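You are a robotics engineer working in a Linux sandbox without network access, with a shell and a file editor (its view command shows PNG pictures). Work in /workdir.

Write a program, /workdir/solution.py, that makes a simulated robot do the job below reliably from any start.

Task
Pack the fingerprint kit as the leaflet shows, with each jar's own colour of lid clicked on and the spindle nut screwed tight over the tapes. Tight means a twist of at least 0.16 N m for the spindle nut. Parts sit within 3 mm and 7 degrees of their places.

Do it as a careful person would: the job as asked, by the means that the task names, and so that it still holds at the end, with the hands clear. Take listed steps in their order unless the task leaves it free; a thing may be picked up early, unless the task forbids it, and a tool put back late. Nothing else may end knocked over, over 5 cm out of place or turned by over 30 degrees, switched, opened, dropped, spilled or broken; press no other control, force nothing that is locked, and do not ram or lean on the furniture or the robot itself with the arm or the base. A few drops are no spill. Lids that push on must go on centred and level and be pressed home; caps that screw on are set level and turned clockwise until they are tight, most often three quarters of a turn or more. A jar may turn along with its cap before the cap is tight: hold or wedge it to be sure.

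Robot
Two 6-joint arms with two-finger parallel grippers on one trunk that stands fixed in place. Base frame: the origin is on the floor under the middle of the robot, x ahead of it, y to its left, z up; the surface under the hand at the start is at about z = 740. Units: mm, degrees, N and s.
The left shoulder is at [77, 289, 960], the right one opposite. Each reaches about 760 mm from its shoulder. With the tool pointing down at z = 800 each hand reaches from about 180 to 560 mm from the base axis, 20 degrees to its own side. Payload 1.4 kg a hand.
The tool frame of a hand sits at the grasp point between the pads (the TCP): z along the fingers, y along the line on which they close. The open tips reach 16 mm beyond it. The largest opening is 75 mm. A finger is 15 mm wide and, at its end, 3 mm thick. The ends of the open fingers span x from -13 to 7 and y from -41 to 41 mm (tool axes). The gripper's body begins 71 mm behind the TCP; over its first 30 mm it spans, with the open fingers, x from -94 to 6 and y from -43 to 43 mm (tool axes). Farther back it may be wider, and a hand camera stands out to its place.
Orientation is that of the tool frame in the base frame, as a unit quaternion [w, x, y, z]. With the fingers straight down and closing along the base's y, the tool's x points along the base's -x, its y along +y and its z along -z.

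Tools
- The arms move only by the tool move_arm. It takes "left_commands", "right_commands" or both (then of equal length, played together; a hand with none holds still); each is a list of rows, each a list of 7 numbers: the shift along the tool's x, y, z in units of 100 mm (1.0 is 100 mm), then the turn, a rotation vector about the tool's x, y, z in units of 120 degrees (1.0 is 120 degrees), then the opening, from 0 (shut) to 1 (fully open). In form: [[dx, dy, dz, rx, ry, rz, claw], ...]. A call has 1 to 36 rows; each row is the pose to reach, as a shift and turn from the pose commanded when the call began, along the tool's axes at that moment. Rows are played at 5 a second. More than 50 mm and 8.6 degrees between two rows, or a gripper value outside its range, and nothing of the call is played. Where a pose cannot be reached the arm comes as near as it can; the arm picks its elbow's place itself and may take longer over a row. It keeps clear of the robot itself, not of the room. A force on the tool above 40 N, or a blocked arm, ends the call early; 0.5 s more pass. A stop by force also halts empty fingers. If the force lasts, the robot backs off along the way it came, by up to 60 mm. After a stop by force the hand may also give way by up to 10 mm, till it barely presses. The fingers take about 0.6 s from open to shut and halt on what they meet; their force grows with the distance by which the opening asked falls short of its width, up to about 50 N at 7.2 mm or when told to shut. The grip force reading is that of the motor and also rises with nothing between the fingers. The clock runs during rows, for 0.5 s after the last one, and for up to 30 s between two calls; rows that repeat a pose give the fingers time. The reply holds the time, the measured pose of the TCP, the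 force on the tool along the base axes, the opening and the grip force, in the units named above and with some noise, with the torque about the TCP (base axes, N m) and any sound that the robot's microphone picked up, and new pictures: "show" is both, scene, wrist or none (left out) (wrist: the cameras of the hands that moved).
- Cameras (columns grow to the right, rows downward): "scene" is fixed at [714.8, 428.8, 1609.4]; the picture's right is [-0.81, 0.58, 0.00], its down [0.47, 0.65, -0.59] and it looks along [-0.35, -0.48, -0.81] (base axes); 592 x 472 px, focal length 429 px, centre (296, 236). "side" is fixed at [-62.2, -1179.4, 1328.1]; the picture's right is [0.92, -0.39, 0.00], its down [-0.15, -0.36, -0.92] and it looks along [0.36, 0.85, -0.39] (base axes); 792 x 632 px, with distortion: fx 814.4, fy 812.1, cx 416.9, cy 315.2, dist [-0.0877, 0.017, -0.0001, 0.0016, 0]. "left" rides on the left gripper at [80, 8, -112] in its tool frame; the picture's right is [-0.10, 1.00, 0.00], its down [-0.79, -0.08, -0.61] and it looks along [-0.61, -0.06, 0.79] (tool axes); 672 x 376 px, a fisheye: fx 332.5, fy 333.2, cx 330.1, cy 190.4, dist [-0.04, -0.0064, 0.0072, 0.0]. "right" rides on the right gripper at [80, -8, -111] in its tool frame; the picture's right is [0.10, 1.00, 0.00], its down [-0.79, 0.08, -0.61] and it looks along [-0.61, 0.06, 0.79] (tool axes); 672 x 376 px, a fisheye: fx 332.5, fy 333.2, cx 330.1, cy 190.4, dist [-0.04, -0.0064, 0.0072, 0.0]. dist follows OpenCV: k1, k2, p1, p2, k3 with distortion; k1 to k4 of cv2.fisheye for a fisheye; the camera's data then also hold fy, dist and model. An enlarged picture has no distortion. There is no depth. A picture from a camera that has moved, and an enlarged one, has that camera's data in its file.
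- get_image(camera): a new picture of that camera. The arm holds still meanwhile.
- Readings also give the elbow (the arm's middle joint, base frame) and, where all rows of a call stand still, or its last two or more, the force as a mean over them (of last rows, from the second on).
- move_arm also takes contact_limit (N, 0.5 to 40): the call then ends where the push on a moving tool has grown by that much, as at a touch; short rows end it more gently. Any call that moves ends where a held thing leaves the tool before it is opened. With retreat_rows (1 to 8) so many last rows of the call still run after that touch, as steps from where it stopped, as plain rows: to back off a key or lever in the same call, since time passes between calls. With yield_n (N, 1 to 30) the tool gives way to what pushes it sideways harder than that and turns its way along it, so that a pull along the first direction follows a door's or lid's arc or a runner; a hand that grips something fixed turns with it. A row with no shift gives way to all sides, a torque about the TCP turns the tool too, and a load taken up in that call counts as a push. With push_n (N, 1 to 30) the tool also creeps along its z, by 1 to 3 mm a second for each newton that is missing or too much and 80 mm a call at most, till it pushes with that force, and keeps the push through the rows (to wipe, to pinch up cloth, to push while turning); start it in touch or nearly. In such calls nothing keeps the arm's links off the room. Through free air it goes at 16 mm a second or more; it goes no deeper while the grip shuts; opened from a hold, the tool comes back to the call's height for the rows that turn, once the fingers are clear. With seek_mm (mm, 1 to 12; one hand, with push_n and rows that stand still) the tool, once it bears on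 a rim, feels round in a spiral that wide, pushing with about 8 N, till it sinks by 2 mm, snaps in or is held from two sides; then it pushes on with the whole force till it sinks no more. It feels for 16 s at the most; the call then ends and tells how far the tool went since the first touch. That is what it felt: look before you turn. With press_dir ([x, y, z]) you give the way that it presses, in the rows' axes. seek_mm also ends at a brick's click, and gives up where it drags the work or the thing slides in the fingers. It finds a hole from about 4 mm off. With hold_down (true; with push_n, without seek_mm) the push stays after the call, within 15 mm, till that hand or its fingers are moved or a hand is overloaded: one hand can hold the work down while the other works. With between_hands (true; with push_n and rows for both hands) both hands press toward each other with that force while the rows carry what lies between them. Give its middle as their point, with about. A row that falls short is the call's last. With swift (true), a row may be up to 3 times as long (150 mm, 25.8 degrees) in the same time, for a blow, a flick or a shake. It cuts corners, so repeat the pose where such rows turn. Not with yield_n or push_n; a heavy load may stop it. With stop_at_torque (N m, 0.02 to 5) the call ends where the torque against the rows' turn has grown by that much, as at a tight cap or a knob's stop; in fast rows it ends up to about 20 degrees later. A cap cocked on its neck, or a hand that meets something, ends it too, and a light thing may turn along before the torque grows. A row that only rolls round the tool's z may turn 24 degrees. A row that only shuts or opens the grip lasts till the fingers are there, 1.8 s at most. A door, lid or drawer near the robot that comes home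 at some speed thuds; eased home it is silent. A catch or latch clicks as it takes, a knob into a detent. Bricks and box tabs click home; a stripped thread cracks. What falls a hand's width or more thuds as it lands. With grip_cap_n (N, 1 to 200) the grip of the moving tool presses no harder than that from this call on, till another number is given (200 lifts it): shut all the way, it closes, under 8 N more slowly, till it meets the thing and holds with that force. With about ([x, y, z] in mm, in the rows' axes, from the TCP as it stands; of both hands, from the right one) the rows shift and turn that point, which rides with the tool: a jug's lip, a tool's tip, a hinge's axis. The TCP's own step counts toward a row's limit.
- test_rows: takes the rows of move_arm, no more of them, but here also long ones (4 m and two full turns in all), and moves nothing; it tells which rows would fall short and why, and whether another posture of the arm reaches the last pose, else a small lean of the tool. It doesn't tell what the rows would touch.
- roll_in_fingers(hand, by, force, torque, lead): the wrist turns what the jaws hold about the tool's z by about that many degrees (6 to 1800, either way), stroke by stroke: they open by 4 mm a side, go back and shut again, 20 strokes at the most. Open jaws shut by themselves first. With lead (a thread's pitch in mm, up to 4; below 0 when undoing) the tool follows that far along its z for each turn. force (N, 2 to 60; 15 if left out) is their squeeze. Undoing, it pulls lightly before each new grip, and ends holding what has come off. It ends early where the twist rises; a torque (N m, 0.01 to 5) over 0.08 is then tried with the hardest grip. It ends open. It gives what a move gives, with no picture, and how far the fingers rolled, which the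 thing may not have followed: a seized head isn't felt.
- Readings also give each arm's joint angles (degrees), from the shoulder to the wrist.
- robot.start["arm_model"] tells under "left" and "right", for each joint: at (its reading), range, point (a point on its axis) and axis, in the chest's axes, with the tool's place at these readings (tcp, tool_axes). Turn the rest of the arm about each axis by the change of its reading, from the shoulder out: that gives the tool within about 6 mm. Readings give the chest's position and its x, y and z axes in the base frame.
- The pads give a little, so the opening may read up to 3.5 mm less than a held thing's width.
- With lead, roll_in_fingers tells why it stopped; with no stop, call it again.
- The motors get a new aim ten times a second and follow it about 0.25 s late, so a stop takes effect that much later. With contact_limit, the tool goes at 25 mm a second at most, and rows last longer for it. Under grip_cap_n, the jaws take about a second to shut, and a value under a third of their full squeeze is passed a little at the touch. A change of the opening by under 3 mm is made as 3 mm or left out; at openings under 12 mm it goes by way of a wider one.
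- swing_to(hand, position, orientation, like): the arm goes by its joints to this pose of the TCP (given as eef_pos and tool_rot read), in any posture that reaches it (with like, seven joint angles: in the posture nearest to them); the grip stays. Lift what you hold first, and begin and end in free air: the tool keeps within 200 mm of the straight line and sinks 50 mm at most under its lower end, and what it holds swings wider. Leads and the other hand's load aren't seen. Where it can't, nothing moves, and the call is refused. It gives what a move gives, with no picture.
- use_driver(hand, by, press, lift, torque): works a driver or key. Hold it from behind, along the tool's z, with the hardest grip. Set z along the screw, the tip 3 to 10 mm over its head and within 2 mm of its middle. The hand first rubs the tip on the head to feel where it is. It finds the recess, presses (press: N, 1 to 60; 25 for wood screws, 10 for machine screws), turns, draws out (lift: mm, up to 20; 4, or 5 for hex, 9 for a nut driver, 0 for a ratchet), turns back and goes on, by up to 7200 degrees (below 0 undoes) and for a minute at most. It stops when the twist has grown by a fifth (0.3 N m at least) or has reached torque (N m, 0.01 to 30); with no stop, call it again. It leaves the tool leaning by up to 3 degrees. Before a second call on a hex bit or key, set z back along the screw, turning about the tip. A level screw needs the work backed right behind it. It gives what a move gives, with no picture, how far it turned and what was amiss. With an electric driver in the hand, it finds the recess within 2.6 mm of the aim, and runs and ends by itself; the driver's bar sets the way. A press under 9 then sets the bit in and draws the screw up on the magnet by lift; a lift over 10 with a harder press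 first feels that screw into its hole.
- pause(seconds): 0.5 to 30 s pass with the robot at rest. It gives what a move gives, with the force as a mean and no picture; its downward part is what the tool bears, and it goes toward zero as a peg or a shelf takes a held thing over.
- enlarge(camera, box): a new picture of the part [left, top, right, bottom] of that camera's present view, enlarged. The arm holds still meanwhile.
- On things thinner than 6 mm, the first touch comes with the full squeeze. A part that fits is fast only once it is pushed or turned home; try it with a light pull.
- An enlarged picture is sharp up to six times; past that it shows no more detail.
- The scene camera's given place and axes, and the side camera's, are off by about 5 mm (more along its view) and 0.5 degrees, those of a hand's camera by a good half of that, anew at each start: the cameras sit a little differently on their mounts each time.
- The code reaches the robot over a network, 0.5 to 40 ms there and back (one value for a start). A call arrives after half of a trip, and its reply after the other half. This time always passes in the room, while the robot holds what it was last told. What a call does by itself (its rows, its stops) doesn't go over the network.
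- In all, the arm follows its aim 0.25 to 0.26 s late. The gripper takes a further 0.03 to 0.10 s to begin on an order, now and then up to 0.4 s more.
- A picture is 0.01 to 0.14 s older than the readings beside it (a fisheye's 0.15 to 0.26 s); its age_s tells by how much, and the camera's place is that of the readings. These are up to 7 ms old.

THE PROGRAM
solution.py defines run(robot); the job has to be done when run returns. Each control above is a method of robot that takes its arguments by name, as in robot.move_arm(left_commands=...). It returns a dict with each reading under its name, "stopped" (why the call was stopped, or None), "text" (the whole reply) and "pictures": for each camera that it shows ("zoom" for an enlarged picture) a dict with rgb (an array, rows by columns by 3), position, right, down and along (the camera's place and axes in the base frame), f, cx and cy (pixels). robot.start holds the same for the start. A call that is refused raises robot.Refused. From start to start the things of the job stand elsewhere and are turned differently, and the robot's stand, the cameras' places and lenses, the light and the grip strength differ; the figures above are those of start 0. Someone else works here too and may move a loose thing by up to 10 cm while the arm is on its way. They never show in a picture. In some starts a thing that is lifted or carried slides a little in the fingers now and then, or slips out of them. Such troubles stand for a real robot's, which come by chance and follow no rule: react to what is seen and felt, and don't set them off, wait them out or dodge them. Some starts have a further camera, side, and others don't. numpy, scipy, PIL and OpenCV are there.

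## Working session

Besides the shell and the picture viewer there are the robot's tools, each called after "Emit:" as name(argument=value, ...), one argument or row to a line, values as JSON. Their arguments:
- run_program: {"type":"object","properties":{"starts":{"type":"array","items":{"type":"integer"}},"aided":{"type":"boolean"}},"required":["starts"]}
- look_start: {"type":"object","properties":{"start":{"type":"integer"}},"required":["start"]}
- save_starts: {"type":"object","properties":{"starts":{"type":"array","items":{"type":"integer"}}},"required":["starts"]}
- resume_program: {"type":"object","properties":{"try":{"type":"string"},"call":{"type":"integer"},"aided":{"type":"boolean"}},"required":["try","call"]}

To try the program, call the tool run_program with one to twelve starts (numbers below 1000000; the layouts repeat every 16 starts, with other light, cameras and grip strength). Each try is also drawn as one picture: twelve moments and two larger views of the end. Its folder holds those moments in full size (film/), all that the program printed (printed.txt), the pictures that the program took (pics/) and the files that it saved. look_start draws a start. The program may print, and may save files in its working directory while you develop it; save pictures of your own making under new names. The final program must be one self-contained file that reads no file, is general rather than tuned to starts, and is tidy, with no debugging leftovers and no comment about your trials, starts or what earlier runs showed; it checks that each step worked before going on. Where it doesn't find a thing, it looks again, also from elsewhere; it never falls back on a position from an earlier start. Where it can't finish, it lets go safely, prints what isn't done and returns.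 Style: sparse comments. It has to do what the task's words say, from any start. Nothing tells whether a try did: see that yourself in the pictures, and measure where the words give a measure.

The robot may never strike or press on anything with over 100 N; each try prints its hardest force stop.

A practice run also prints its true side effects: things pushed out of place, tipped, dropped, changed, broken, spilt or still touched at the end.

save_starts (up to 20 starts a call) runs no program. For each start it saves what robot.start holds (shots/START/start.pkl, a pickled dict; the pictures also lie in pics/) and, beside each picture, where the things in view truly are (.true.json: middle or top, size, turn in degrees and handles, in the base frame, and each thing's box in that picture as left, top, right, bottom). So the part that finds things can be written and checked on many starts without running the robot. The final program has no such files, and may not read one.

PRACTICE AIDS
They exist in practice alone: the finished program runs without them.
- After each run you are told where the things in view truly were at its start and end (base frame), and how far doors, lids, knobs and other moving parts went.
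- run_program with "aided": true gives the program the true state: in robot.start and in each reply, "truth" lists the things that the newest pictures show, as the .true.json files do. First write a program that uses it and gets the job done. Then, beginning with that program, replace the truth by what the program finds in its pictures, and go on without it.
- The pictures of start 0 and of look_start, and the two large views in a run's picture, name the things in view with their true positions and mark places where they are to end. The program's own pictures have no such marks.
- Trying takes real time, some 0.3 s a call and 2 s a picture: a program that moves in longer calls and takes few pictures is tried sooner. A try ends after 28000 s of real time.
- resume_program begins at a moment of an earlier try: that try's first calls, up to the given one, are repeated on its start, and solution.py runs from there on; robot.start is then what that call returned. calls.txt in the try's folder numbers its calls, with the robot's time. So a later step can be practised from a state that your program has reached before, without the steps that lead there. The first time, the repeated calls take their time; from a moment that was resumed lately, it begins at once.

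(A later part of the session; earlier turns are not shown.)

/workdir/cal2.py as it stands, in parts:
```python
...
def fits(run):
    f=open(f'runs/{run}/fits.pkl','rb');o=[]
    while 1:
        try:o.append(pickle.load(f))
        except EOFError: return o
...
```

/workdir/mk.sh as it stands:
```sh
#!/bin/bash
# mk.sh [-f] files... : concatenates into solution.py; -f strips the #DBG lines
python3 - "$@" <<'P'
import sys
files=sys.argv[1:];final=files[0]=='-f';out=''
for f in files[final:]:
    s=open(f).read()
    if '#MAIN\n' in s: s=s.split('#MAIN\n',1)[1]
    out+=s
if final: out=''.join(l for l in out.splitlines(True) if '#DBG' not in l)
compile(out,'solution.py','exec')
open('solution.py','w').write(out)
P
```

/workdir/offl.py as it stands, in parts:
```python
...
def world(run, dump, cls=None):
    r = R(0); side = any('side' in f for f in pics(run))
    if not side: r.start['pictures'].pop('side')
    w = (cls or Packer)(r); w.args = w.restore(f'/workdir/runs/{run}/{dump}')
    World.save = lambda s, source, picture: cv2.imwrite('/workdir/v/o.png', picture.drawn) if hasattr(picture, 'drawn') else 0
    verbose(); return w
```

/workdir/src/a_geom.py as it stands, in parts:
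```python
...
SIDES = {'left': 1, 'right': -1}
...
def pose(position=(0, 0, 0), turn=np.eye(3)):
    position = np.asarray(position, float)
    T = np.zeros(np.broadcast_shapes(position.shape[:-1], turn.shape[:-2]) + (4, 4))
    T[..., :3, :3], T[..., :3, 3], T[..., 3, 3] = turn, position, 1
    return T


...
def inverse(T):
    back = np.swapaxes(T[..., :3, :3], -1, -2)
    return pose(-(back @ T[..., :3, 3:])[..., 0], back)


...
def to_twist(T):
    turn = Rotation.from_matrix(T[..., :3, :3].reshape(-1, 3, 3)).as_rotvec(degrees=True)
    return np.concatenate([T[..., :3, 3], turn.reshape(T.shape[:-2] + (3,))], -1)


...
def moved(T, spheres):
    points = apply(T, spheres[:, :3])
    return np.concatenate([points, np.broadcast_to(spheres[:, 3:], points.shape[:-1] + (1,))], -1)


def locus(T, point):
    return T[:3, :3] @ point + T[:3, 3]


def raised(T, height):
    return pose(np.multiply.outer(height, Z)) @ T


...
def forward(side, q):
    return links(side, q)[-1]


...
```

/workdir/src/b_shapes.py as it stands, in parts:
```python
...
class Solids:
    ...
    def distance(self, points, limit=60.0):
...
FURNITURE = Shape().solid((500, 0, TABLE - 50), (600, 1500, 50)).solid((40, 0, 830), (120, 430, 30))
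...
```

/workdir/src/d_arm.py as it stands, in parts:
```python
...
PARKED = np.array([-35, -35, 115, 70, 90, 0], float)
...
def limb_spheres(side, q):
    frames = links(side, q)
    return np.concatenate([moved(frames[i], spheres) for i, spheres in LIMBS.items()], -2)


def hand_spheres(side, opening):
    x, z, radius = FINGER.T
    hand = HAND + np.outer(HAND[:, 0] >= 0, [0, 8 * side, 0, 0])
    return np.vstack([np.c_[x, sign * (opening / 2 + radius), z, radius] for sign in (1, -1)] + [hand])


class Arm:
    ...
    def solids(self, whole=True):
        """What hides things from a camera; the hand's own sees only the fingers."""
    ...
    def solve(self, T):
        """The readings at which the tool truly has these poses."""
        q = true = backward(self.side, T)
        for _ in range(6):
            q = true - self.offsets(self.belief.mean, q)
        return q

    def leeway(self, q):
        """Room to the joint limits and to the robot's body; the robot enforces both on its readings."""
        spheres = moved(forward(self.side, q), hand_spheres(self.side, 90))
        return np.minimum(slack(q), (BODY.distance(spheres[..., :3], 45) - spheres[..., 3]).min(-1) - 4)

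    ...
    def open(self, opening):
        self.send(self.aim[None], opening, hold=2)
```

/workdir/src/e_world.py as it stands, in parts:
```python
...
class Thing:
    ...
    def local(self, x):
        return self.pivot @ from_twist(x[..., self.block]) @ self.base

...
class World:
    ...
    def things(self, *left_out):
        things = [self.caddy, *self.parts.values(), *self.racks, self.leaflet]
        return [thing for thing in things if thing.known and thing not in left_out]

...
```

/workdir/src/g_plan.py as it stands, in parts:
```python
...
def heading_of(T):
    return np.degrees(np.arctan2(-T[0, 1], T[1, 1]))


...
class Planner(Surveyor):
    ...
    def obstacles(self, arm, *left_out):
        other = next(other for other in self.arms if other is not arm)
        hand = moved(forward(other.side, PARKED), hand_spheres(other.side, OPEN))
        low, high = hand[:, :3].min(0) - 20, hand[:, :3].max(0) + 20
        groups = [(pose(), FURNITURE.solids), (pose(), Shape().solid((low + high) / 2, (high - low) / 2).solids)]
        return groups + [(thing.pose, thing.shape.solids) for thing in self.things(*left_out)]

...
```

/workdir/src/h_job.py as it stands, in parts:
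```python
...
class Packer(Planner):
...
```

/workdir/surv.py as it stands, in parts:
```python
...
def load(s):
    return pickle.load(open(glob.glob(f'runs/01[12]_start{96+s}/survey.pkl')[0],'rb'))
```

```bash
cd /workdir && python3 st.py 041
```

```text
## 041_start128
   white lid: L5/9 RIM*3 snap
   black cards: R10/2e RIM
   ink box: R20/4e RIM*2
   spindle nut: L25/6 seek ns strokes right 40.00 120.00 <the torque grew by the amo>*2
## 041_start129
   white cards: R30/14 ns RIM
   upper tape: R-5/3 F(it is not where it was s) R-5/3
   spindle nut: R10/5 strokes right -0.00 192.00 <the torque grew by the amo>*2
   torch: R-15/3 RIM
   outer brush: L47/9 F(it is not where it was s) L47/10 ns RIM
## 041_start130
   black lid: L35/14 F(the hand does not get to) L38/18 RIM snap
   white lid: L15/10 F(it is not where it was s) L10/10 snap
   white cards: R10/10 F(the fingers did not clos) R-0/3e
   spindle nut: R10/4 seek ns strokes right 10.00 192.00 <the torque grew by the amo>*2
## 041_start131
   spindle nut: R35/8 seek ns strokes right -0.00 192.00 <the torque grew by the amo>*2
   loupe: R-5/2 F(it is not where it was s) R-0/3 F(it is not where it was s) R-15/6 F(it is not where it was s) R5/10
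## 041_start132
   white jar: L31/11 F(it is not where it was s) L31/12
   ink box: R41/13e ns RIM*2
   spindle nut: R15/5 seek ns <the torque grew by the amo> strokes left -0.00 192.00 <the torque grew by the amo>*2
## 041_start133
   white lid: R32/12 RIM snap
   red lid: L38/15 RIM snap
   white cards: R50/21 F(its place is out of reac)*2 R-5/25e> L35/15 RIM*2 ns RIM*2
   black cards: R-0/24e> L31/14
   ink box: R-5/23e> L30/13
   spindle nut: R51/14 strokes left 20.00 144.00 <the torque grew by the amo>*2
   torch: R25/4 ns RIM
   outer brush: L48/10 F(it is not where it was s) L47/10 RIM*2
## 041_start134
   black jar: L-5/8 F(it is not where it was s) R-5/8
   black lid: L-10/9 F(the arm was stopped on i) L-30/12 F(the way there is blocked)*2 L-25/13 RIM snap
   lower tape: R-10/5 F(the arm was stopped on i)*3 R-5/19
   spindle nut: R-5/4 strokes right -0.00 192.00 <the torque grew by the amo>*2
   inner brush: L-0/0 ns RIM
## 041_start135
   black lid: R-5/10 RIM snap
   white lid: L30/13 RIM snap
   white cards: R-0/1e RIM
   ink box: R20/4e RIM*2 ns RIM*2 ns RIM ns RIM ns RIM ns RIM
   spindle nut: R-0/4 seek <the torque grew by the amo> strokes right -0.00 192.00 <the torque grew by the amo>*2
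   torch: R35/6 ns RIM
```

View /workdir/runs/041_start134/film.png

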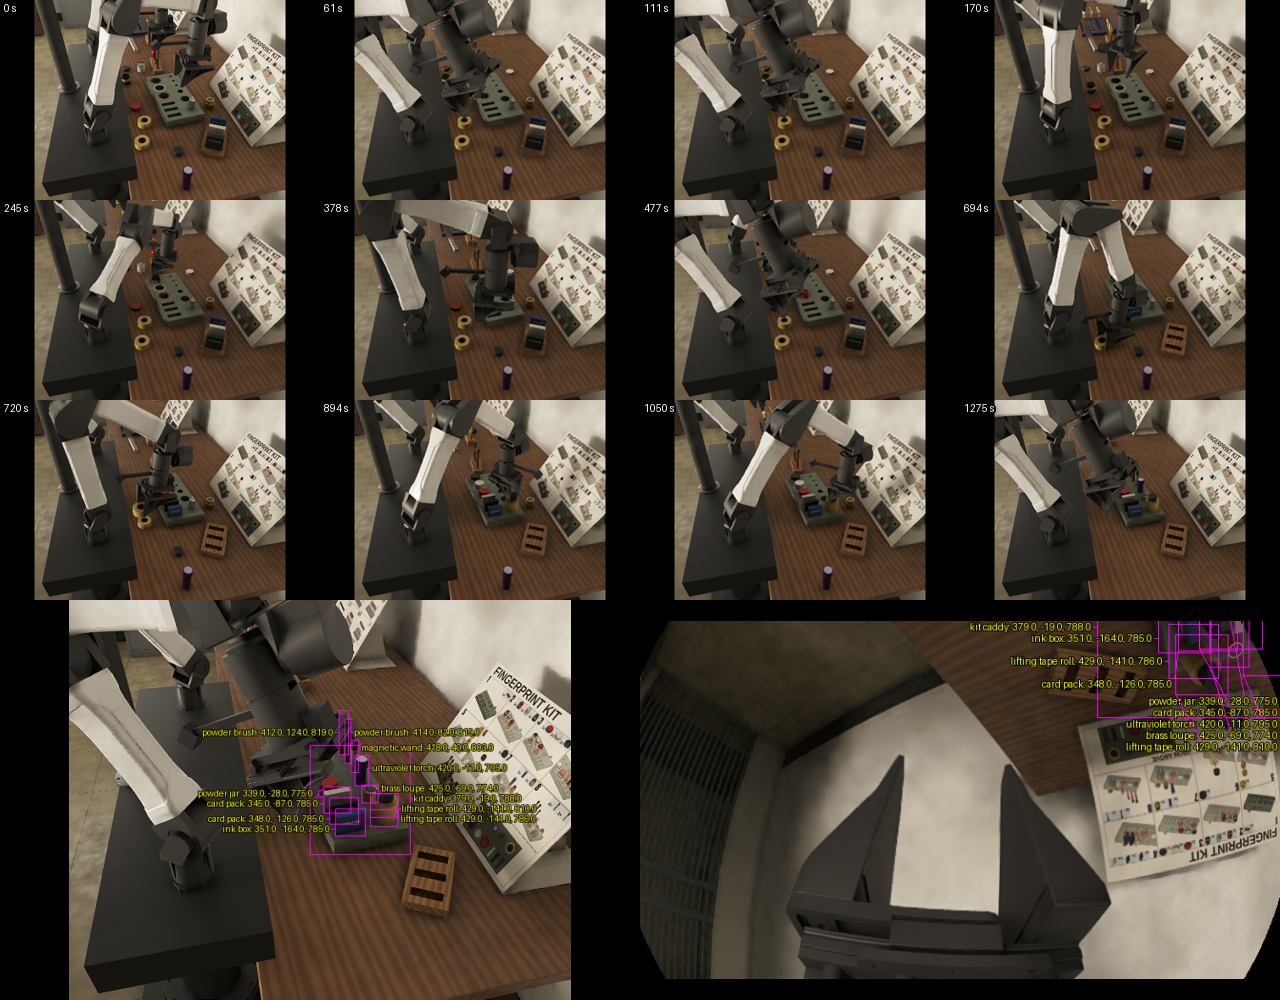

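```bash
cd /workdir && ls runs/041_start134 | grep -v '^[dhs][0-9]' ; cat pt.sh; ./pt.sh 041_start134 'black lid' | cut -c1-330 | head -60
```

```text
calls.txt
film
film.png
fits.pkl
log.txt
pics
printed.txt
solution.py
#!/bin/bash
# pt.sh run_start 'part' [-v] : the log of one part
f=runs/$1/log.txt
if [ "$3" = -v ]; then
awk -v p="===== $2" -v n="$2" 'index($0,"=====")==1{on=index($0,p)==1} on && (substr($0,1,6)!="      " || index($0,n) || index($0," caddy "))' $f | grep -v "joints allow\|REPLY {.stops so\|^direct" | cut -c1-140
else awk -v p="===== $2" 'index($0,"=====")==1{on=index($0,p)==1} on' $f | grep -v "joints allow\|^      \|REPLY {'stops so\|^direct\|^   shot\|^found\|travel" | cut -c1-150; fi
===== black lid 71.11
plan black lid 9.20 left Grip(width=44.8, tips=2.5, heading=None) pitch -10.00 heading -12.00 site None q [  3.26  19.   146.42  24.16  90.38  -6.93]
    REPLY {} ["left hand out of reach, approached as far as the arm can: row 18 (row 18: the arm would meet the robot's body; short by 14.0 mm and 0.0
FAILURE black lid the arm was stopped on its way
    SYNC REFUSED
gone []
plan black lid 11.68 left Grip(width=44.8, tips=2.5, heading=None) pitch -30.00 heading 48.00 site None q [-23.45  35.72 133.44  37.82  76.96  23.36]
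  colour 0.66 share 0.59 41
    lower [-2.47  0.72 -0.2 ] dq [ 0.35  4.31  0.11 -4.71  0.    0.  ] err [ 0.22  0.01 -0.34  0.09  0.04  0.05]
  colour 0.63 share 0.66 41
    lower [-2.59  0.69  1.44] dq [ 0.35  4.98 -0.39 -4.76  0.    0.  ] err [ 0.21 -0.04  0.03 -0.62 -0.    0.01]
    lower [-1.6   0.44  1.36] dq [ 0.2   1.46 -0.05 -1.44  0.    0.  ] err [ 0.05 -0.18  0.15 -0.42 -0.02  0.  ]
    lower [-2.24 -0.39  1.49] dq [-0.16  1.59  0.14 -1.86  0.    0.  ] err [ 0.18 -0.31  0.18 -0.57  0.01  0.07]
    lower [-0.57  1.02  1.34] dq [-0.06  1.82 -0.26 -1.43  0.    0.  ] err [ 0.25 -0.21  0.33 -0.46  0.11  0.04]
  off [ 0.32  1.   -1.35 -0.58  0.15  0.47]
  gripped 43.50
    DOUBT black lid left share 0.46 0.66 merit 6.12 11.25 [-1.12  0.03  4.21 -0.02 -0.08 -0.02]
  in hand [-1.31 -0.2   2.87  0.09 -0.18  0.67] 43.20
  bring 1 1.65 3.73 [25.4  57.81 71.75 76.82 74.36 26.94]
FAILURE black lid the way there is blocked
  bring 1 1.86 -86.27 [ 49.6   53.84  78.87  71.33 105.97 -31.66]
FAILURE black lid the way there is blocked
  bring 1 18.81 41.33 [-19.89  37.45 131.21  39.39  78.47  20.27]
    DOUBT black lid left share 0.63 0.71 merit 14.67 22.22 [-0.18 -0.89  2.84  0.94  4.5   0.06]
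plan black lid 12.81 left Grip(width=44.8, tips=2.5, heading=None) pitch -25.00 heading 42.28 site None q [-19.21  31.29 136.97  34.43  79.58  22.61]
  colour 0.66 share 0.57 45
    lower [ 0.59  1.04 -0.16] dq [ 0.18  4.39  0.8  -5.14  0.    0.65] err [-0.07 -0.05  0.13  0.02  0.04  0.36]
    DOUBT black lid left share 0.60 0.69 merit 11.58 14.23 [-0.29  0.28  0.14  0.01  0.02 -0.  ]
  colour 0.64 share 0.69 45
    lower [-0.91 -0.3   1.06] dq [ 0.04  5.13  0.33 -5.21  0.    0.  ] err [ 0.05  0.18 -0.06 -0.28  0.   -0.2 ]
  off [ 1.2   0.39 -0.59 -0.02  0.22  0.08]
  gripped 43.50
    DOUBT black lid left share 0.62 0.74 merit 13.31 14.92 [-0.5  -0.27  3.04  3.13 -1.92 -0.  ]
  in hand [ 0.4   0.73  2.3   3.43 -2.19  0.07] 43.50
  bring 1 3.29 40.36 [17.32 42.78 98.94 53.56 63.92 55.5 ]
    DOUBT caddy left share 0.92 0.93 merit 15.98 26.02 [-1.81  1.34  0.02 -0.09  0.29  0.48]
    DOUBT black lid left share 0.68 0.77 merit 7.58 26.76 [-0.01 -0.44 -1.24 -4.67  2.85  0.01]
  align [-0.77  1.88 33.19] 4.93 +- [0.13 0.19 0.33 0.8  0.49 1.52] force [-0.2  0.   1.4]
    lower [ 0.56  0.85 -1.48] dq [ 1.94 -1.99  3.34 -4.45  3.9   3.9 ] err [ 0.03  0.01 -0.08  0.37 -0.09  0.13]
    DOUBT caddy left share 0.94 0.95 merit 20.59 26.43 [ 0.29 -2.03 -0.85 -0.06  0.2  -0.21]
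    DOUBT black lid left share 0.48 0.58 merit 5.88 8.44 [-0.82 -0.67  1.28 -2.91  2.64  0.02]
  align [-0.58  1.15 23.2 ] 3.80 +- [0.11 0.15 0.31 0.6  0.45 1.6 ] force [ 5.3 -0.1 -2.8]
    lower [-0.45 -0.26  1.44] dq [ 1.6  -1.15  2.7  -3.96  3.07  2.17] err [ 0.13 -0.01  0.2  -0.37  0.42  0.05]
  entered [-3.49 -3.71  9.51] 5.50 force 17.00
    DOUBT caddy left share 0.69 0.95 merit -5.89 24.18 [ 1.14 -0.8  -3.08  0.42  0.47 -0.32]
  align [ 2.32 -3.44 13.69] 2.65 +- [0.12 0.11 0.25 0.42 0.41 1.6 ] force [ 3.2  6.8 16.7]
  RIM
    DOUBT caddy left share 0.87 0.94 merit 2.22 26.16 [-1.21  0.72  1.62 -0.17 -0.1   0.38]
  align [-0.5   1.27 30.12] 0.35 +- [0.11 0.1  0.26 0.38 0.36 1.6 ] force [ 0.7  0.4 -3.9]
    lower [ 0.65  0.1  -0.32] dq [ 0.17  0.42  1.11 -1.82  0.    0.  ] err [ 0.01 -0.21  0.02  0.32 -0.07 -0.04]
    DOUBT black lid left share 0.57 0.70 merit 11.75 12.92 [-0.4   0.08  0.87 -0.61  0.38  0.02]
  align [-0.28  0.65 23.68] 0.33 +- [0.1  0.1  0.26 0.39 0.35 1.61] force [-1.3  0.5  1.3]
    lower [-1.12 -0.68  1.95] dq [ 0.12  1.15  0.89 -2.14  0.    0.  ] err [ 0.01 -0.14  0.45 -0.87  0.44  0.04]
  entered [-3.   -2.11  3.06] 5.50 force -1.00
  align [ 1.73 -3.15  5.45] 0.97 +- [0.12 0.1  0.23 0.37 0.36 1.61] force [2.4 2.6 5.8]
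  press 14 [ 0.51 -2.64  3.54] 0.51 [ 2.9 -1.8 13.4] [-0.17  0.18 -0.04]
    REPLY {'heard': 'snap'} ['heard: snap']
  press 22 [-1.14 -1.51  0.7 ] 0.12 [ 2.4 -1.6 20.6] [-0.45 -0.16  0.11]
  seated True False [ 0.44 -1.79  2.59] 1.74 caddy [380.55 -17.51 773.96]
```

```bash
cd /workdir && ./pt.sh 041_start134 'lower tape' | cut -c1-330 | head -50
```

```text
===== lower tape 118.08
plan lower tape 5.20 right Grip(width=54, tips=5, heading=None) pitch -10.00 heading 12.00 site None q [ 16.22  17.14 147.56  22.06  89.65   3.32]
    lower [1.04 0.52 0.83] dq [-0.07  3.97  2.28 -6.59  0.    2.11] err [-0.54 -0.21  0.37 -0.34  0.22  1.21]
    lower [ 0.62  0.46 -0.34] dq [-0.51  7.04  2.01 -9.18  0.    1.17] err [-0.57 -0.53  0.45 -0.27 -0.03  1.14]
  off [-0.8   0.41  0.21  0.54  0.26 -1.54]
  gripped 52.20
  in hand [ 0.14  0.08  0.63  0.29 -0.37 -1.62] 52.20
  bring 1 1.95 36.07 [ 26.63  55.41  67.6   63.44  92.07 -10.03]
    REPLY {} ["right hand out of reach, approached as far as the arm can: row 2 (row 2: the arm would meet the robot's body; short by 13.0 mm and 0.0 
FAILURE lower tape the arm was stopped on its way
    REPLY {} ["right hand out of reach, approached as far as the arm can: row 2 (row 2: the arm would meet the robot's body; short by 6.0 mm and 0.0 d
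  bring 1 2.13 -17.93 [18.04 51.32 75.51 58.05 84.3  35.02]
    REPLY {} ["right hand out of reach, approached as far as the arm can: row 1 (row 1: the arm would meet the robot's body; short by 5.0 mm and 0.0 d
FAILURE lower tape the arm was stopped on its way
  bring 1 2.06 13.62 [ 16.9   17.73 147.12  22.33  89.93   2.64]
    REPLY {} ["right hand out of reach, approached as far as the arm can: row 3 (row 3: the arm would meet the robot's body; short by 21.0 mm and 1.0 
FAILURE lower tape the arm was stopped on its way
    SYNC REFUSED
  bring 1 15.03 -40.38 [ 54.96  34.77 115.08  25.08  79.4   94.75]
    DOUBT caddy right share 0.97 0.97 merit 22.24 28.39 [-1.29 -0.43 -0.31 -0.04  0.03  0.17]
plan lower tape 18.55 right Grip(width=54, tips=5, heading=None) pitch -5.00 heading 5.94 site None q [59.25 41.84 99.51 37.38 85.68 52.6 ]
    lower [-0.22 -1.5   0.07] dq [ 0.26  2.44  1.45 -3.79  0.    0.  ] err [ 0.06  0.42 -0.74  0.7  -0.02  0.17]
    lower [-1.   -0.11 -0.08] dq [ 0.19  4.11  0.61 -4.58  0.    0.  ] err [-0.13  0.19 -0.35  0.29 -0.01 -0.03]
  off [ 1.01 -0.03  0.17 -0.11 -0.05 -0.29]
  gripped 53.10
  in hand [ 0.39  0.81  0.45 -0.08 -0.13 -0.34] 53.10
  bring 1 2.00 88.80 [ 31.97  42.73  89.34  46.91  94.42 -57.64]
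  align [-3.63 -2.77 89.6 ] 0.58 +- [0.1  0.13 0.19 0.18 0.18 0.71] force [-7.  -4.4 -1.4]
    lower [ 0.21 -0.37  0.8 ] dq [-0.6   2.09  2.87 -4.7   0.    0.  ] err [-0.04  0.3  -0.36  0.48 -0.19  0.15]
  align [ 0.51  0.11 63.87] 0.34 +- [0.09 0.11 0.16 0.17 0.15 0.71] force [-1.4  0.6  2.3]
    lower [ 0.33 -0.32  0.19] dq [ 0.11  0.96  1.02 -1.79  0.    0.  ] err [-0.    0.11 -0.11  0.15  0.04 -0.02]
  entered [ 0.54 -0.07  0.93] 45.50 force 0.50
  entered [0.21 0.02 0.87] 8 force 1.80
  seated True False [ 0.03  0.28 -0.58] 1.05 caddy [380.63 -17.53 773.99]
```

```bash
cd /workdir && grep -h "meet the robot" runs/041_start134/log.txt | cut -c1-420; grep -n "FAILURE" -B3 runs/041_start134/log.txt | grep "shot" ; ls runs/041_start134/d*.pkl; cat offl.py; grep -n "travel" runs/041_start134/log.txt | awk '$NF<0.9' | cut -c1-120
```

```text
    REPLY {} ["left hand out of reach, approached as far as the arm can: row 18 (row 18: the arm would meet the robot's body; short by 14.0 mm and 0.0 degrees)"]
    REPLY {} ["right hand out of reach, approached as far as the arm can: row 2 (row 2: the arm would meet the robot's body; short by 13.0 mm and 0.0 degrees)"]
    REPLY {} ["right hand out of reach, approached as far as the arm can: row 2 (row 2: the arm would meet the robot's body; short by 6.0 mm and 0.0 degrees)"]
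    REPLY {} ["right hand out of reach, approached as far as the arm can: row 1 (row 1: the arm would meet the robot's body; short by 5.0 mm and 0.0 degrees)"]
    REPLY {} ["right hand out of reach, approached as far as the arm can: row 3 (row 3: the arm would meet the robot's body; short by 21.0 mm and 1.0 degrees)"]
226-   shot 36 t 115.00
1012-   shot 116 t 445.70
runs/041_start134/d036.pkl
runs/041_start134/d071.pkl
runs/041_start134/d077.pkl
runs/041_start134/d083.pkl
runs/041_start134/d115.pkl
runs/041_start134/d116.pkl
runs/041_start134/d130.pkl
runs/041_start134/d136.pkl
runs/041_start134/d142.pkl
runs/041_start134/d148.pkl
runs/041_start134/d154.pkl
runs/041_start134/d160.pkl
runs/041_start134/d163.pkl
runs/041_start134/d164.pkl
runs/041_start134/d165.pkl
runs/041_start134/d175.pkl
runs/041_start134/d181.pkl
runs/041_start134/d200.pkl
runs/041_start134/d206.pkl
runs/041_start134/d212.pkl
runs/041_start134/d218.pkl
runs/041_start134/d229.pkl
import sys; sys.path.insert(0,'/workdir/src')
from h_job import *
import a_geom, e_world, d_arm, f_survey, g_plan, h_job, json, glob
from PIL import Image
def plog(*a): print(*['%.2f' % v if isinstance(v, (float, np.floating)) else v for v in a])
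def verbose(on=True):
    for m in (a_geom, e_world, d_arm, f_survey, g_plan, h_job): m.log = plog if on else (lambda *a: 0)
class R:
    class Refused(Exception): pass
    def __init__(s, n): s.start = pickle.load(open(f'/workdir/shots/{n}/start.pkl', 'rb'))
def load_pic(f):
    d = json.load(open(f[:-4] + '.json')); d['rgb'] = np.array(Image.open(f).convert('RGB')); return Picture(d)
def pics(run): return sorted(glob.glob(f'/workdir/runs/{run}/pics/*.png'))
def world(run, dump, cls=None):
    r = R(0); side = any('side' in f for f in pics(run))
    if not side: r.start['pictures'].pop('side')
    w = (cls or Packer)(r); w.args = w.restore(f'/workdir/runs/{run}/{dump}')
    World.save = lambda s, source, picture: cv2.imwrite('/workdir/v/o.png', picture.drawn) if hasattr(picture, 'drawn') else 0
    verbose(); return w
987:  travel left [208.3  304.17 799.34] via 1099.34 360.00 room 0.74
1009:  travel left [337.36 103.49 837.91] via 1113.30 360.00 room -1.01
1014:  travel left [330.72  97.76 837.91] via 1112.91 360.00 room -0.30
1396:  travel right [ 206.08 -257.66  798.22] via 1098.22 360.00 room 0.85
1876:  travel left [413.45  84.26 927.38] via 1102.72 360.00 room 0.74
1970:  travel left [417.42  42.24 895.45] via 1097.07 360.00 room 0.61
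```

```bash
cd /workdir && cat exp_res.py; head -12 runs/041_start134/calls.txt | cut -c1-150; cat > exp_a.py <<'E'
#MAIN
def run(robot):
    w = Packer.__new__(Packer)
    get = lambda key: np.array(robot.start[f'left_{key}'])
    q0 = get('joint angles')[[0, 1, 3, 4, 5, 6]]
    print(q0)
    cmd = forward(1, PARKED)
    for q in ([3.26,19,146.42,24.16,90.38,-6.93],[3.26,5,146.42,35,90.38,-6.93],[3.26,0,146.42,35,90.38,-6.93]):
        poses = forward(1, np.array([[3,0,100,70,90,0],q,[3,0,100,70,90,0]]))
        rows = np.c_[to_twist(inverse(cmd) @ poses) / np.repeat([100, 120], 3), np.ones(3)]
        r = robot.test_rows(left_commands=rows.tolist())
        print({k: v for k, v in r.items() if k != 'pictures'})
E
./mk.sh src/[a-h]*.py exp_a.py
```

```text
#MAIN


def resume(robot, cls, pattern):
    import glob
    start = dict(robot.start); start['pictures'] = {}
    for name in ('scene', 'side', 'left', 'right'):
        try: start['pictures'][name] = robot.get_image(camera=name)['pictures'][name]
        except robot.Refused: pass
    class R:
        def __getattr__(s, k): return getattr(robot, k)
    r = R(); r.start = start
    w = cls(r)
    here = np.r_[start['left_eef_pos'], start['right_eef_pos']]
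    best = None
    for f in glob.glob('/workdir/runs/' + pattern):
        d = pickle.load(open(f, 'rb'))
        e = norm(np.concatenate([forward(s, a[0]['q'])[:3, 3] for s, a in zip((1, -1), d['arms'])]) - here) + abs(max(float(a[0].get('clock', 0)) for a in d['arms']) - start['clock'])
        if best is None or e < best[0]: best = e, f
    log('===== resume', best)
    return w, w.restore(best[1])
1 0.8 s swing_to
2 1.6 s swing_to
3 2.3 s swing_to
4 5.1 s move_arm
5 5.8 s swing_to
6 8.3 s move_arm
7 8.4 s get_image
8 8.4 s get_image
9 8.5 s enlarge
10 8.5 s enlarge
11 8.6 s enlarge
12 8.7 s enlarge
```

Emit:
resume_program(
  try="041_start134",
  call=6,
)

```text
start 134: the program ran to its end; ended at 8 s after 3 calls; force stops 0; side effects: none; picture: runs/042_start134/film.png
truly, at the start (base frame, mm): kit caddy middle [379.0, -19.0, 788.0], turned -86.0 degrees; powder jar middle [192.0, 162.0, 763.0], turned 1.0 degrees; powder jar middle [284.0, 269.0, 763.0], turned 175.0 degrees; powder jar middle [394.0, 439.0, 763.0], turned 25.0 degrees; powder brush middle [376.0, 334.0, 813.0], turned -94.0 degrees; powder brush middle [369.0, 230.0, 813.0], turned -94.0 degrees; magnetic wand middle [372.0, 282.0, 797.0], turned -94.0 degrees; card pack middle [467.0, -299.0, 781.0], turned -120.0 degrees; card pack middle [443.0, -341.0, 781.0], turned -120.0 degrees; ink box middle [492.0, -258.0, 781.0], turned -120.0 degrees; ultraviolet torch middle [306.0, -456.0, 783.0], turned 93.0 degrees; brass loupe middle [524.0, -111.0, 762.0], turned 70.0 degrees; lifting tape roll middle [229.0, -155.0, 752.0], turned -93.0 degrees; lifting tape roll middle [203.0, -259.0, 752.0], turned 31.0 degrees; jar lid middle [204.0, 299.0, 747.0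], turned 15.0 degrees; jar lid middle [534.0, 183.0, 747.0], turned -10.0 degrees
truly, at the end (base frame, mm): kit caddy middle [379.0, -19.0, 788.0], turned -86.0 degrees; powder jar middle [192.0, 162.0, 763.0], turned 1.0 degrees; powder jar middle [284.0, 269.0, 763.0], turned 175.0 degrees; powder jar middle [394.0, 439.0, 763.0], turned 25.0 degrees; powder brush middle [376.0, 334.0, 813.0], turned -94.0 degrees; powder brush middle [369.0, 230.0, 813.0], turned -94.0 degrees; magnetic wand middle [372.0, 282.0, 797.0], turned -94.0 degrees; card pack middle [467.0, -299.0, 781.0], turned -120.0 degrees; card pack middle [443.0, -341.0, 781.0], turned -120.0 degrees; ink box middle [492.0, -258.0, 781.0], turned -120.0 degrees; ultraviolet torch middle [306.0, -456.0, 783.0], turned 93.0 degrees; brass loupe middle [524.0, -111.0, 762.0], turned 70.0 degrees; lifting tape roll middle [229.0, -155.0, 752.0], turned -93.0 degrees; lifting tape roll middle [203.0, -259.0, 752.0], turned 31.0 degrees; jar lid middle [204.0, 299.0, 747.0], turned 15.0 degrees; jar lid middle [534.0, 183.0, 747.0], turned -10.0 degrees
[-35.4 -35.2 115.1  69.9  90.1   0. ]
{'stopped': None, 'text': 'every row is in reach', 'every row is in reach': ''}
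{'stopped': None, 'text': 'every row is in reach', 'every row is in reach': ''}
{'stopped': None, 'text': 'every row is in reach', 'every row is in reach': ''}
```

```bash
cd /workdir && cat > t24.py <<'E'
from offl import *
for f in ('d083','d163','d164','d165','d160'):
    w=world('041_start134',f+'.pkl')
    for a in w.arms:
        if abs(a.q-PARKED).max()>5:
            T=forward(a.side,a.q);sp=np.vstack([moved(T,hand_spheres(a.side,75)),limb_spheres(a.side,a.q)])
            out=[]
            for i in range(1,5):
                d=Solids([(pose(),FURNITURE.solids[i:i+1])]).distance(sp[:,:3],200)-sp[:,3];out.append((round(d.min(),1),int(d.argmin())))
            print(f,a.name,a.q,T[:3,3],heading_of(T),out,len(hand_spheres(1,75)),'true',a.pose[:3,3], 'cam',locus(T,np.array([85,8*a.side,-115])))
E
python3 t24.py; sed -n 985,990p runs/041_start134/log.txt | cut -c1-200; grep -n "=====" runs/041_start134/log.txt | head -5;  sed -n 640,650p runs/041_start134/log.txt | cut -c1-200; grep -n "meet the" -B3 runs/041_start134/log.txt | grep travel
```

```text
d083 left [  3.28  -0.73 138.7   52.12  90.72  -7.49] [200.41 299.79 853.29] -10.780955074756127 [(np.float64(24.3), 25), (np.float64(158.0), 87), (np.float64(16.4), 83), (np.float64(158.0), 87)] 87 true [202.41 301.67 854.8 ] cam [139.77 320.87 981.32]
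d163 right [ 16.65   5.78 143.32  37.1   89.89   3.63] [ 206.91 -252.82  809.1 ] 13.02618830899483 [(np.float64(30.3), 3), (np.float64(158.0), 87), (np.float64(158.0), 87), (np.float64(17.1), 83)] 87 true [ 210.31 -255.65  810.9 ] cam [ 138.34 -276.27  932.64]
d164 right [ 16.71   3.8  142.39  39.77  89.94   3.6 ] [ 207.7  -252.6   818.81] 13.123359348730704 [(np.float64(31.1), 0), (np.float64(158.0), 87), (np.float64(158.0), 87), (np.float64(17.4), 83)] 87 true [ 211.13 -255.63  820.49] cam [ 138.62 -276.22  942.03]
d165 right [ 16.31  -2.18 138.61  50.15  89.9    3.2 ] [ 204.3  -254.9   853.99] 13.12302026516364 [(np.float64(27.5), 0), (np.float64(158.0), 87), (np.float64(158.0), 87), (np.float64(15.0), 83)] 87 true [ 207.39 -257.22  856.45] cam [ 136.55 -278.32  977.99]
d160 right [ 35.37  19.62 109.69  49.37  93.94 -59.65] [ 348.99 -155.29  862.11] 95.05616736877163 [(np.float64(131.3), 24), (np.float64(158.0), 87), (np.float64(158.0), 87), (np.float64(56.4), 87)] 87 true [ 352.05 -164.22  860.01] cam [ 357.5  -234.26  981.29]
direct 11.68
plan black lid 11.68 left Grip(width=44.8, tips=2.5, heading=None) pitch -30.00 heading 48.00 site None q [-23.45  35.72 133.44  37.82  76.96  23.36]
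  travel left [208.3  304.17 799.34] via 1099.34 360.00 room 0.74
      left caddy ok share 0.93 n 137 of 148 sur 1.11 [ 0.32 -0.44  0.47  0.04 -0.04 -0.08]
      left black lid ok share 0.59 n 24 of 41 sur 1.31 [-0.15 -0.24 -0.06 -0.01  0.01  0.05]
   shot 113 t 421.10
1:===== black jar 0.64
568:===== white jar 60.25
620:===== red jar 66.10
661:===== black lid 71.11
1107:===== white lid 100.18
  travel left [340.85 -25.52 839.53] via 882.48 800.00 room 1.18
      left caddy ok share 0.99 n 241 of 244 sur 3.17 [-1.34  1.24  0.29  0.13  0.18  0.02]
      left red jar ok share 0.69 n 99 of 144 sur 0.55 [-0.07 -0.07  0.07 -0.02  0.06 -0.  ]
      left white jar ok share 0.57 n 29 of 50 sur 1.40 [-0.13 -0.63 -1.13 -0.45  0.62  0.  ]
   shot 81 t 307.00
  align [ 2.16 -0.47 49.75] 0.62 +- [0.13 0.11 0.22 0.13 0.15 0.71] force [-2.1  2.1  1.6]
    lower [-0.04 -0.98  0.37] dq [-0.15  0.81  1.97 -2.43  0.    0.  ] err [-0.1   0.39 -0.56  0.62 -0.23 -0.11]
      left caddy ok share 0.95 n 234 of 246 sur 2.32 [-0.72 -0.02  0.01 -0.02  0.11  0.07]
      left red jar ok share 0.73 n 106 of 145 sur 0.33 [ 0.01 -0.    0.04 -0.03  0.01  0.  ]
      left white jar ok share 0.70 n 38 of 54 sur 1.93 [-0.35 -0.64  0.4  -0.82  0.41  0.  ]
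   shot 82 t 309.10
664-  travel left [206.54 300.02 800.91] via 875.91 360.00 room 1.16
1383-  travel right [ 431.44 -138.01  882.2 ] via 1115.92 360.00 room 0.94
1390-  travel right [ 431.67 -139.28  882.2 ] via 894.27 360.00 room 1.13
1396-  travel right [ 206.08 -257.66  798.22] via 1098.22 360.00 room 0.85
```

```bash
cd /workdir && cat > t25.py <<'E'
from offl import *
Q=[]
for f in glob.glob('runs/0[34]*/fits.pkl'):
    with open(f,'rb') as h:
        while True:
            try: d=pickle.load(h)
            except EOFError: break
            Q.append((SIDES[d['arm']],*d['q'],float(f.split('start')[1].split('/')[0])))
Q=np.unique(np.array(Q),axis=0);print(len(Q))
for side in (1,-1):
    q=Q[Q[:,0]==side]
    sp=moved(forward(side,q[:,1:7]),hand_spheres(side,90))
    for name,rows in (('slab',FURNITURE.solids[1:2]),('pole',FURNITURE.solids[2:3]),('shoulder',FURNITURE.solids[3:])):
        d=Solids([(pose(),rows)]).distance(sp[...,:3],200)-sp[...,3]
        for part,s in (('fingers',slice(0,50)),('hand',slice(50,-13)),('stalk',slice(-13,-8)),('cam',slice(-8,None))):
            m=d[:,s].min(1);i=np.argsort(m)[:6];print(side,name,part,m[i].round(1),q[i,7].astype(int))
E
python3 t25.py; grep -h "meet the" runs/0[34]*/log.txt | cut -c1-200 | sort | uniq -c
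```

```text
5442
1 slab fingers [2.3 3.9 5.7 6.8 7.3 7.8] [118 134 127 127 127 134]
1 slab hand [15.1 20.1 22.2 24.9 28.1 29.7] [127 127 127 127 127 127]
1 slab stalk [37.7 39.1 39.7 39.9 41.8 44.9] [133 133 133 127 123 127]
1 slab cam [18.2 18.4 19.2 21.2 23.6 24.2] [133 133 133 122 119 117]
1 pole fingers [141.1 141.6 142.  142.7 144.6 144.7] [118 128 128 128 127 112]
1 pole hand [160.6 161.3 161.5 161.6 164.  164.1] [128 128 112 128 112 112]
1 pole stalk [137.5 137.6 141.8 147.1 148.7 161.5] [123 123 123 127 127 112]
1 pole cam [109.9 109.9 114.1 119.2 120.8 144.5] [123 123 123 127 127 127]
1 shoulder fingers [72.6 75.2 76.  76.8 77.1 77.3] [134 134 120 127 134 120]
1 shoulder hand [92.  92.4 92.4 93.4 94.6 94.6] [120 120 120 134 134 134]
1 shoulder stalk [54.2 54.5 55.9 78.6 78.9 79. ] [120 120 120 134 134 134]
1 shoulder cam [23.5 23.9 25.2 54.5 54.9 55.5] [120 120 120 134 134 134]
-1 slab fingers [0.  0.9 1.6 1.7 2.3 2.4] [112 112 115 115 115 112]
-1 slab hand [16.6 19.9 20.  20.8 21.3 21.6] [131 127 131 115 127 115]
-1 slab stalk [35.8 37.1 37.4 38.8 42.1 43.2] [134 127 127 134 116 116]
-1 slab cam [20.  21.  21.7 24.3 25.8 27.7] [112 112 112 116 116 123]
-1 pole fingers [89.2 90.4 90.6 90.6 91.3 91.3] [120 120 120 120 120 120]
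-1 pole hand [104.  105.4 105.5 105.6 106.1 106.2] [120 120 120 120 120 120]
-1 pole stalk [83.  87.2 87.3 89.7 98.5 98.7] [131 131 131 131 115 115]
-1 pole cam [52.7 62.6 62.9 65.  72.6 73.8] [131 131 131 131 134 134]
-1 shoulder fingers [60.1 62.1 62.4 86.5 87.3 87.7] [120 120 120 128 127 127]
-1 shoulder hand [ 70.4  71.8  72.2 100.9 101.8 103.7] [120 120 120 134 134 134]
-1 shoulder stalk [45.3 46.2 48.3 49.3 50.6 50.9] [134 134 134 120 120 120]
-1 shoulder cam [14.4 15.4 17.5 30.1 31.2 31.5] [134 134 134 120 120 120]
      1     REPLY {} ["left hand out of reach, approached as far as the arm can: row 18 (row 18: the arm would meet the robot's body; short by 14.0 mm and 0.0 degrees)"]
      1     REPLY {} ["right hand out of reach, approached as far as the arm can: row 1 (row 1: the arm would meet the robot's body; short by 5.0 mm and 0.0 degrees)"]
      1     REPLY {} ["right hand out of reach, approached as far as the arm can: row 2 (row 2: the arm would meet the robot's body; short by 13.0 mm and 0.0 degrees)"]
      1     REPLY {} ["right hand out of reach, approached as far as the arm can: row 2 (row 2: the arm would meet the robot's body; short by 6.0 mm and 0.0 degrees)"]
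      1     REPLY {} ["right hand out of reach, approached as far as the arm can: row 3 (row 3: the arm would meet the robot's body; short by 21.0 mm and 1.0 degrees)"]
```

```bash
cd /workdir && cat > t26.py <<'E'
from offl import *
w=world('041_start134','d115.pkl');print(w.args)
arm=w.arms[0];print(arm.q,arm.pose[:3,3],arm.load.name)
spheres=np.vstack([hand_spheres(1,arm.width),moved(arm.load.local(w.belief.mean),arm.load.shape.spheres)])
for h in (0,20,40,60,100,140):
    T=raised(arm.pose,h);out=[]
    for k,g in enumerate(w.obstacles(arm,arm.load)):
        gaps=w.gaps(arm,T,spheres,Solids([g]))[0]
        if gaps.min()<25: out.append((k,round(gaps.min(),1),int(gaps.argmin())))
    print(h,arm.solve(T),arm.leeway(arm.solve(T)),out)
print([t.name for t in w.things(arm.load)],len(hand_spheres(1,0)),len(spheres))
E
python3 t26.py
```

```text
()
[-22.72  28.86 133.18  45.05  77.26  22.99] [208.6  304.74 788.3 ] black lid
0 [-22.72  28.86 133.18  45.05  77.26  22.99] 5.221980246317258 [(0, np.float64(13.2), 115)]
20 [-22.69  24.76 132.64  49.68  77.25  23.02] 0.4971012582852472 [(0, np.float64(21.4), 116)]
40 [-22.66  20.94 131.72  54.42  77.23  23.04] 0.1849986489324067 [(0, np.float64(21.4), 116)]
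60 [-22.63  17.42 130.42  59.24  77.22  23.07] 0.28064769322392635 [(0, np.float64(21.4), 116)]
100 [-22.57  11.42 126.75  68.92  77.19  23.12] 11.0 [(0, np.float64(24.2), 115)]
140 [-22.52   6.89 121.71  78.48  77.16  23.18] 8.51763873703274 []
['caddy', 'black jar', 'white jar', 'red jar', 'white lid', 'red lid', 'white cards', 'black cards', 'ink box', 'lower tape', 'upper tape', 'spindle nut', 'torch', 'loupe', 'outer brush', 'inner brush', 'wand', 'brush rack', 'card rack', 'leaflet'] 87 117
```

```bash
cd /workdir && ./pt.sh 041_start131 'loupe' -v | grep -v " caddy ok\|shot" | cut -c1-170 | head -70; grep -n "found loupe" runs/041_start131/log.txt
```

```text
===== loupe 108.14
plan loupe 2.09 right Grip(width=35, tips=29, heading=None) pitch -5.00 heading 24.00 site None q [ 58.64  33.46 108.42  41.86  88.23  32.12
  travel right [198.64 -19.64 829.98] via 829.98 800.00 room 1.07
      right loupe ok share 0.58 n 60 of 103 sur 2.37 [ 0.03  0.45 -0.1  -0.01 -0.   -0.06]
  colour 0.13 share 0.58 103
    lower [ 1.14  0.52 -0.45] dq [ 0.26  2.59  1.37 -4.08  0.    0.  ] err [ 0.23 -0.19  0.02  0.18  0.11 -0.06]
      right loupe ok share 0.49 n 37 of 76 sur 1.48 [ 0.11  0.11  0.05  0.01  0.   -0.03]
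  colour 0.12 share 0.49 76
FAILURE loupe it is not where it was seen
  travel right [ 212.93 -400.   1051.7 ] via 894.42 800.00 room 1.14
      left caddy NO share 0.83 n 45 of 50 sur 1.59 [ 0.58 -0.84  0.86 -0.16 -0.09  0.03]
      left caddy NO share 0.66 n 48 of 70 sur 2.32 [-1.64  1.28 -1.99  0.1   0.22  0.05]
gone ['loupe']
found loupe 0.42 [198.58 -21.88] 0.00 next []
      scene loupe ok share 0.62 n 88 of 141 sur 0.79 [ 0.91  2.26  0.    0.    0.   -0.01]
      scene loupe NO share 0.70 n 98 of 141 sur 3.91 [-0.85 -0.33  0.   -0.   -0.    0.  ]
      scene loupe NO share 0.60 n 85 of 141 sur 2.85 [-0.61 -0.26  0.    0.    0.    0.  ]
plan loupe 2.92 right Grip(width=35, tips=29, heading=None) pitch -0.00 heading -24.00 site None q [ 56.64  25.02 121.45  32.82  91.11  78.3
  travel right [198.92 -19.53 830.  ] via 905.00 800.00 room 1.14
      right loupe NO share 0.11 n 4 of 39 sur 1.82 [-0.38  0.55 -0.15 -0.   -0.01 -0.01]
  colour -0.25 share 0.11 39
FAILURE loupe it is not where it was seen
  travel right [ 212.7  -400.14 1051.43] via 889.47 800.00 room 1.38
      left caddy NO share 0.88 n 14 of 15 sur 1.08 [ 0.68  0.39  0.58  0.05 -0.1   0.02]
      left caddy NO share 0.54 n 41 of 76 sur 1.88 [-0.2  -2.14 -0.26 -0.16  0.02 -0.13]
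      right caddy NO share 0.88 n 52 of 59 sur 1.74 [-0.14 -0.27  0.5   0.09  0.03  0.14]
gone ['loupe']
found loupe 0.62 [187.5  -80.58] 0.00 next []
      scene loupe NO share 0.59 n 83 of 141 sur 0.58 [-1.22  1.27  0.01 -0.    0.   -0.01]
      scene loupe ok share 0.81 n 26 of 34 sur 0.98 [-1.99  2.11  0.01 -0.01  0.01 -0.01]
      scene loupe NO share 0.60 n 85 of 141 sur 1.51 [ 0.25 -0.44  0.    0.    0.    0.  ]
plan loupe 5.76 right Grip(width=35, tips=29, heading=None) pitch -15.00 heading 0.00 site None q [ 47.31  28.76 121.63  39.82  80.33  43.63
  travel right [187.95 -78.55 829.64] via 904.64 800.00 room 1.14
      right loupe ok share 0.58 n 36 of 59 sur 3.21 [ 0.67 -0.49  0.15  0.    0.03 -0.03]
    DOUBT loupe right share 0.58 0.58 merit 8.34 9.46 [ 0.86 -0.46 -0.02  0.   -0.    0.  ]
  colour 0.08 share 0.58 59
    lower [ 0.79 -0.26  0.71] dq [ 0.21  2.7   1.67 -4.37  0.    0.  ] err [ 0.21  0.12  0.01 -0.08  0.01 -0.01]
      right caddy NO share 0.70 n 46 of 65 sur 1.95 [ 0.41 -0.25  0.23 -0.03 -0.06 -0.04]
      right loupe ok share 0.53 n 24 of 45 sur 1.47 [-0.1  -0.49  0.01 -0.08  0.02  0.01]
  colour -0.11 share 0.53 45
FAILURE loupe it is not where it was seen
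  travel right [ 213.07 -399.86 1051.37] via 894.78 800.00 room 1.15
      left caddy NO share 0.79 n 30 of 39 sur 0.96 [ 0.39 -0.82  0.49 -0.09 -0.06 -0.02]
      right caddy NO share 0.98 n 50 of 51 sur 0.75 [-0.05 -0.29  0.05  0.02 -0.    0.08]
gone ['loupe']
found loupe 0.42 [185.92 -79.7 ] 0.00 next []
      scene loupe NO share 0.57 n 81 of 141 sur 0.05 [ 0.07 -0.01  0.   -0.    0.    0.  ]
      scene loupe ok share 0.74 n 23 of 31 sur 0.47 [-0.37  1.06  0.01 -0.01  0.01 -0.  ]
      scene loupe NO share 0.60 n 85 of 141 sur 1.51 [ 0.32 -0.52  0.    0.    0.    0.  ]
plan loupe 10.12 right Grip(width=35, tips=29, heading=None) pitch 5.00 heading 0.00 site None q [ 56.39  15.79 134.69  26.11  95.28  54.01]
  travel right [184.1  -78.66 830.38] via 905.38 800.00 room 1.16
    lower [-0.28 -0.4   0.12] dq [ 0.62  3.4   1.88 -5.3   0.    0.  ] err [-0.01  0.19 -0.24  0.07 -0.03 -0.18]
    lower [-0.83 -1.16 -0.83] dq [ 0.12  4.52  1.84 -6.22  0.    0.  ] err [ 0.01  0.1  -0.46  0.37  0.03 -0.17]
  off [ 0.95 -1.13  0.76  0.11 -0.25 -0.01]
  gripped 35.90
  in hand [-0.04 -0.    1.14 -0.    0.28 -0.08] 35.90
  bring 1 1.10 92.15 [ 29.65  36.17  98.99  42.2   86.68 -64.97]
  travel right [ 407.69 -138.92  844.57] via 1113.97 360.00 room 0.08
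      right loupe ok share 0.92 n 110 of 124 sur 2.53 [ 2.24  0.14  1.07  0.17 -0.2   0.  ]
  align [-2.36 -0.88 49.71] 0.33 +- [0.16 0.09 0.2  0.14 0.17 0.71] force [-0.2  1.1  0.9]
    lower [-1.25  1.41 -0.19] dq [-0.31  1.03  2.01 -3.21  0.   -0.56] err [-0.05 -0.09  0.11 -0.22  0.08  0.21]
      right loupe ok share 0.87 n 104 of 120 sur 0.63 [ 0.08 -0.06 -0.02 -0.06 -0.09  0.  ]
  align [-0.79 -0.63 34.53] 0.13 +- [0.14 0.08 0.16 0.11 0.16 0.71] force [-0.8  0.9  0.9]
    lower [0.13 0.43 0.85] dq [-0.13  0.93  0.9  -1.88  0.    0.  ] err [-0.05  0.02  0.18 -0.22  0.01  0.09]
  entered [-0.57 -0.43 -0.1 ] 17.50 force -0.50
  entered [-0.42 -0.59  0.49] 8 force 1.80
      right loupe ok share 0.87 n 90 of 103 sur 0.79 [-0.05  0.51  0.08  0.2   0.22 -0.  ]
  seated True False [ 0.66 -0.94 -0.07] 0.46 caddy [363.75 -85.84 774.36]
122:found loupe 0.49 [195.42 -13.58] 0.00 next [0.   0.23]
1204:found loupe 0.42 [198.58 -21.88] 0.00 next []
1505:found loupe 0.62 [187.5  -80.58] 0.00 next []
1800:found loupe 0.42 [185.92 -79.7 ] 0.00 next []
```

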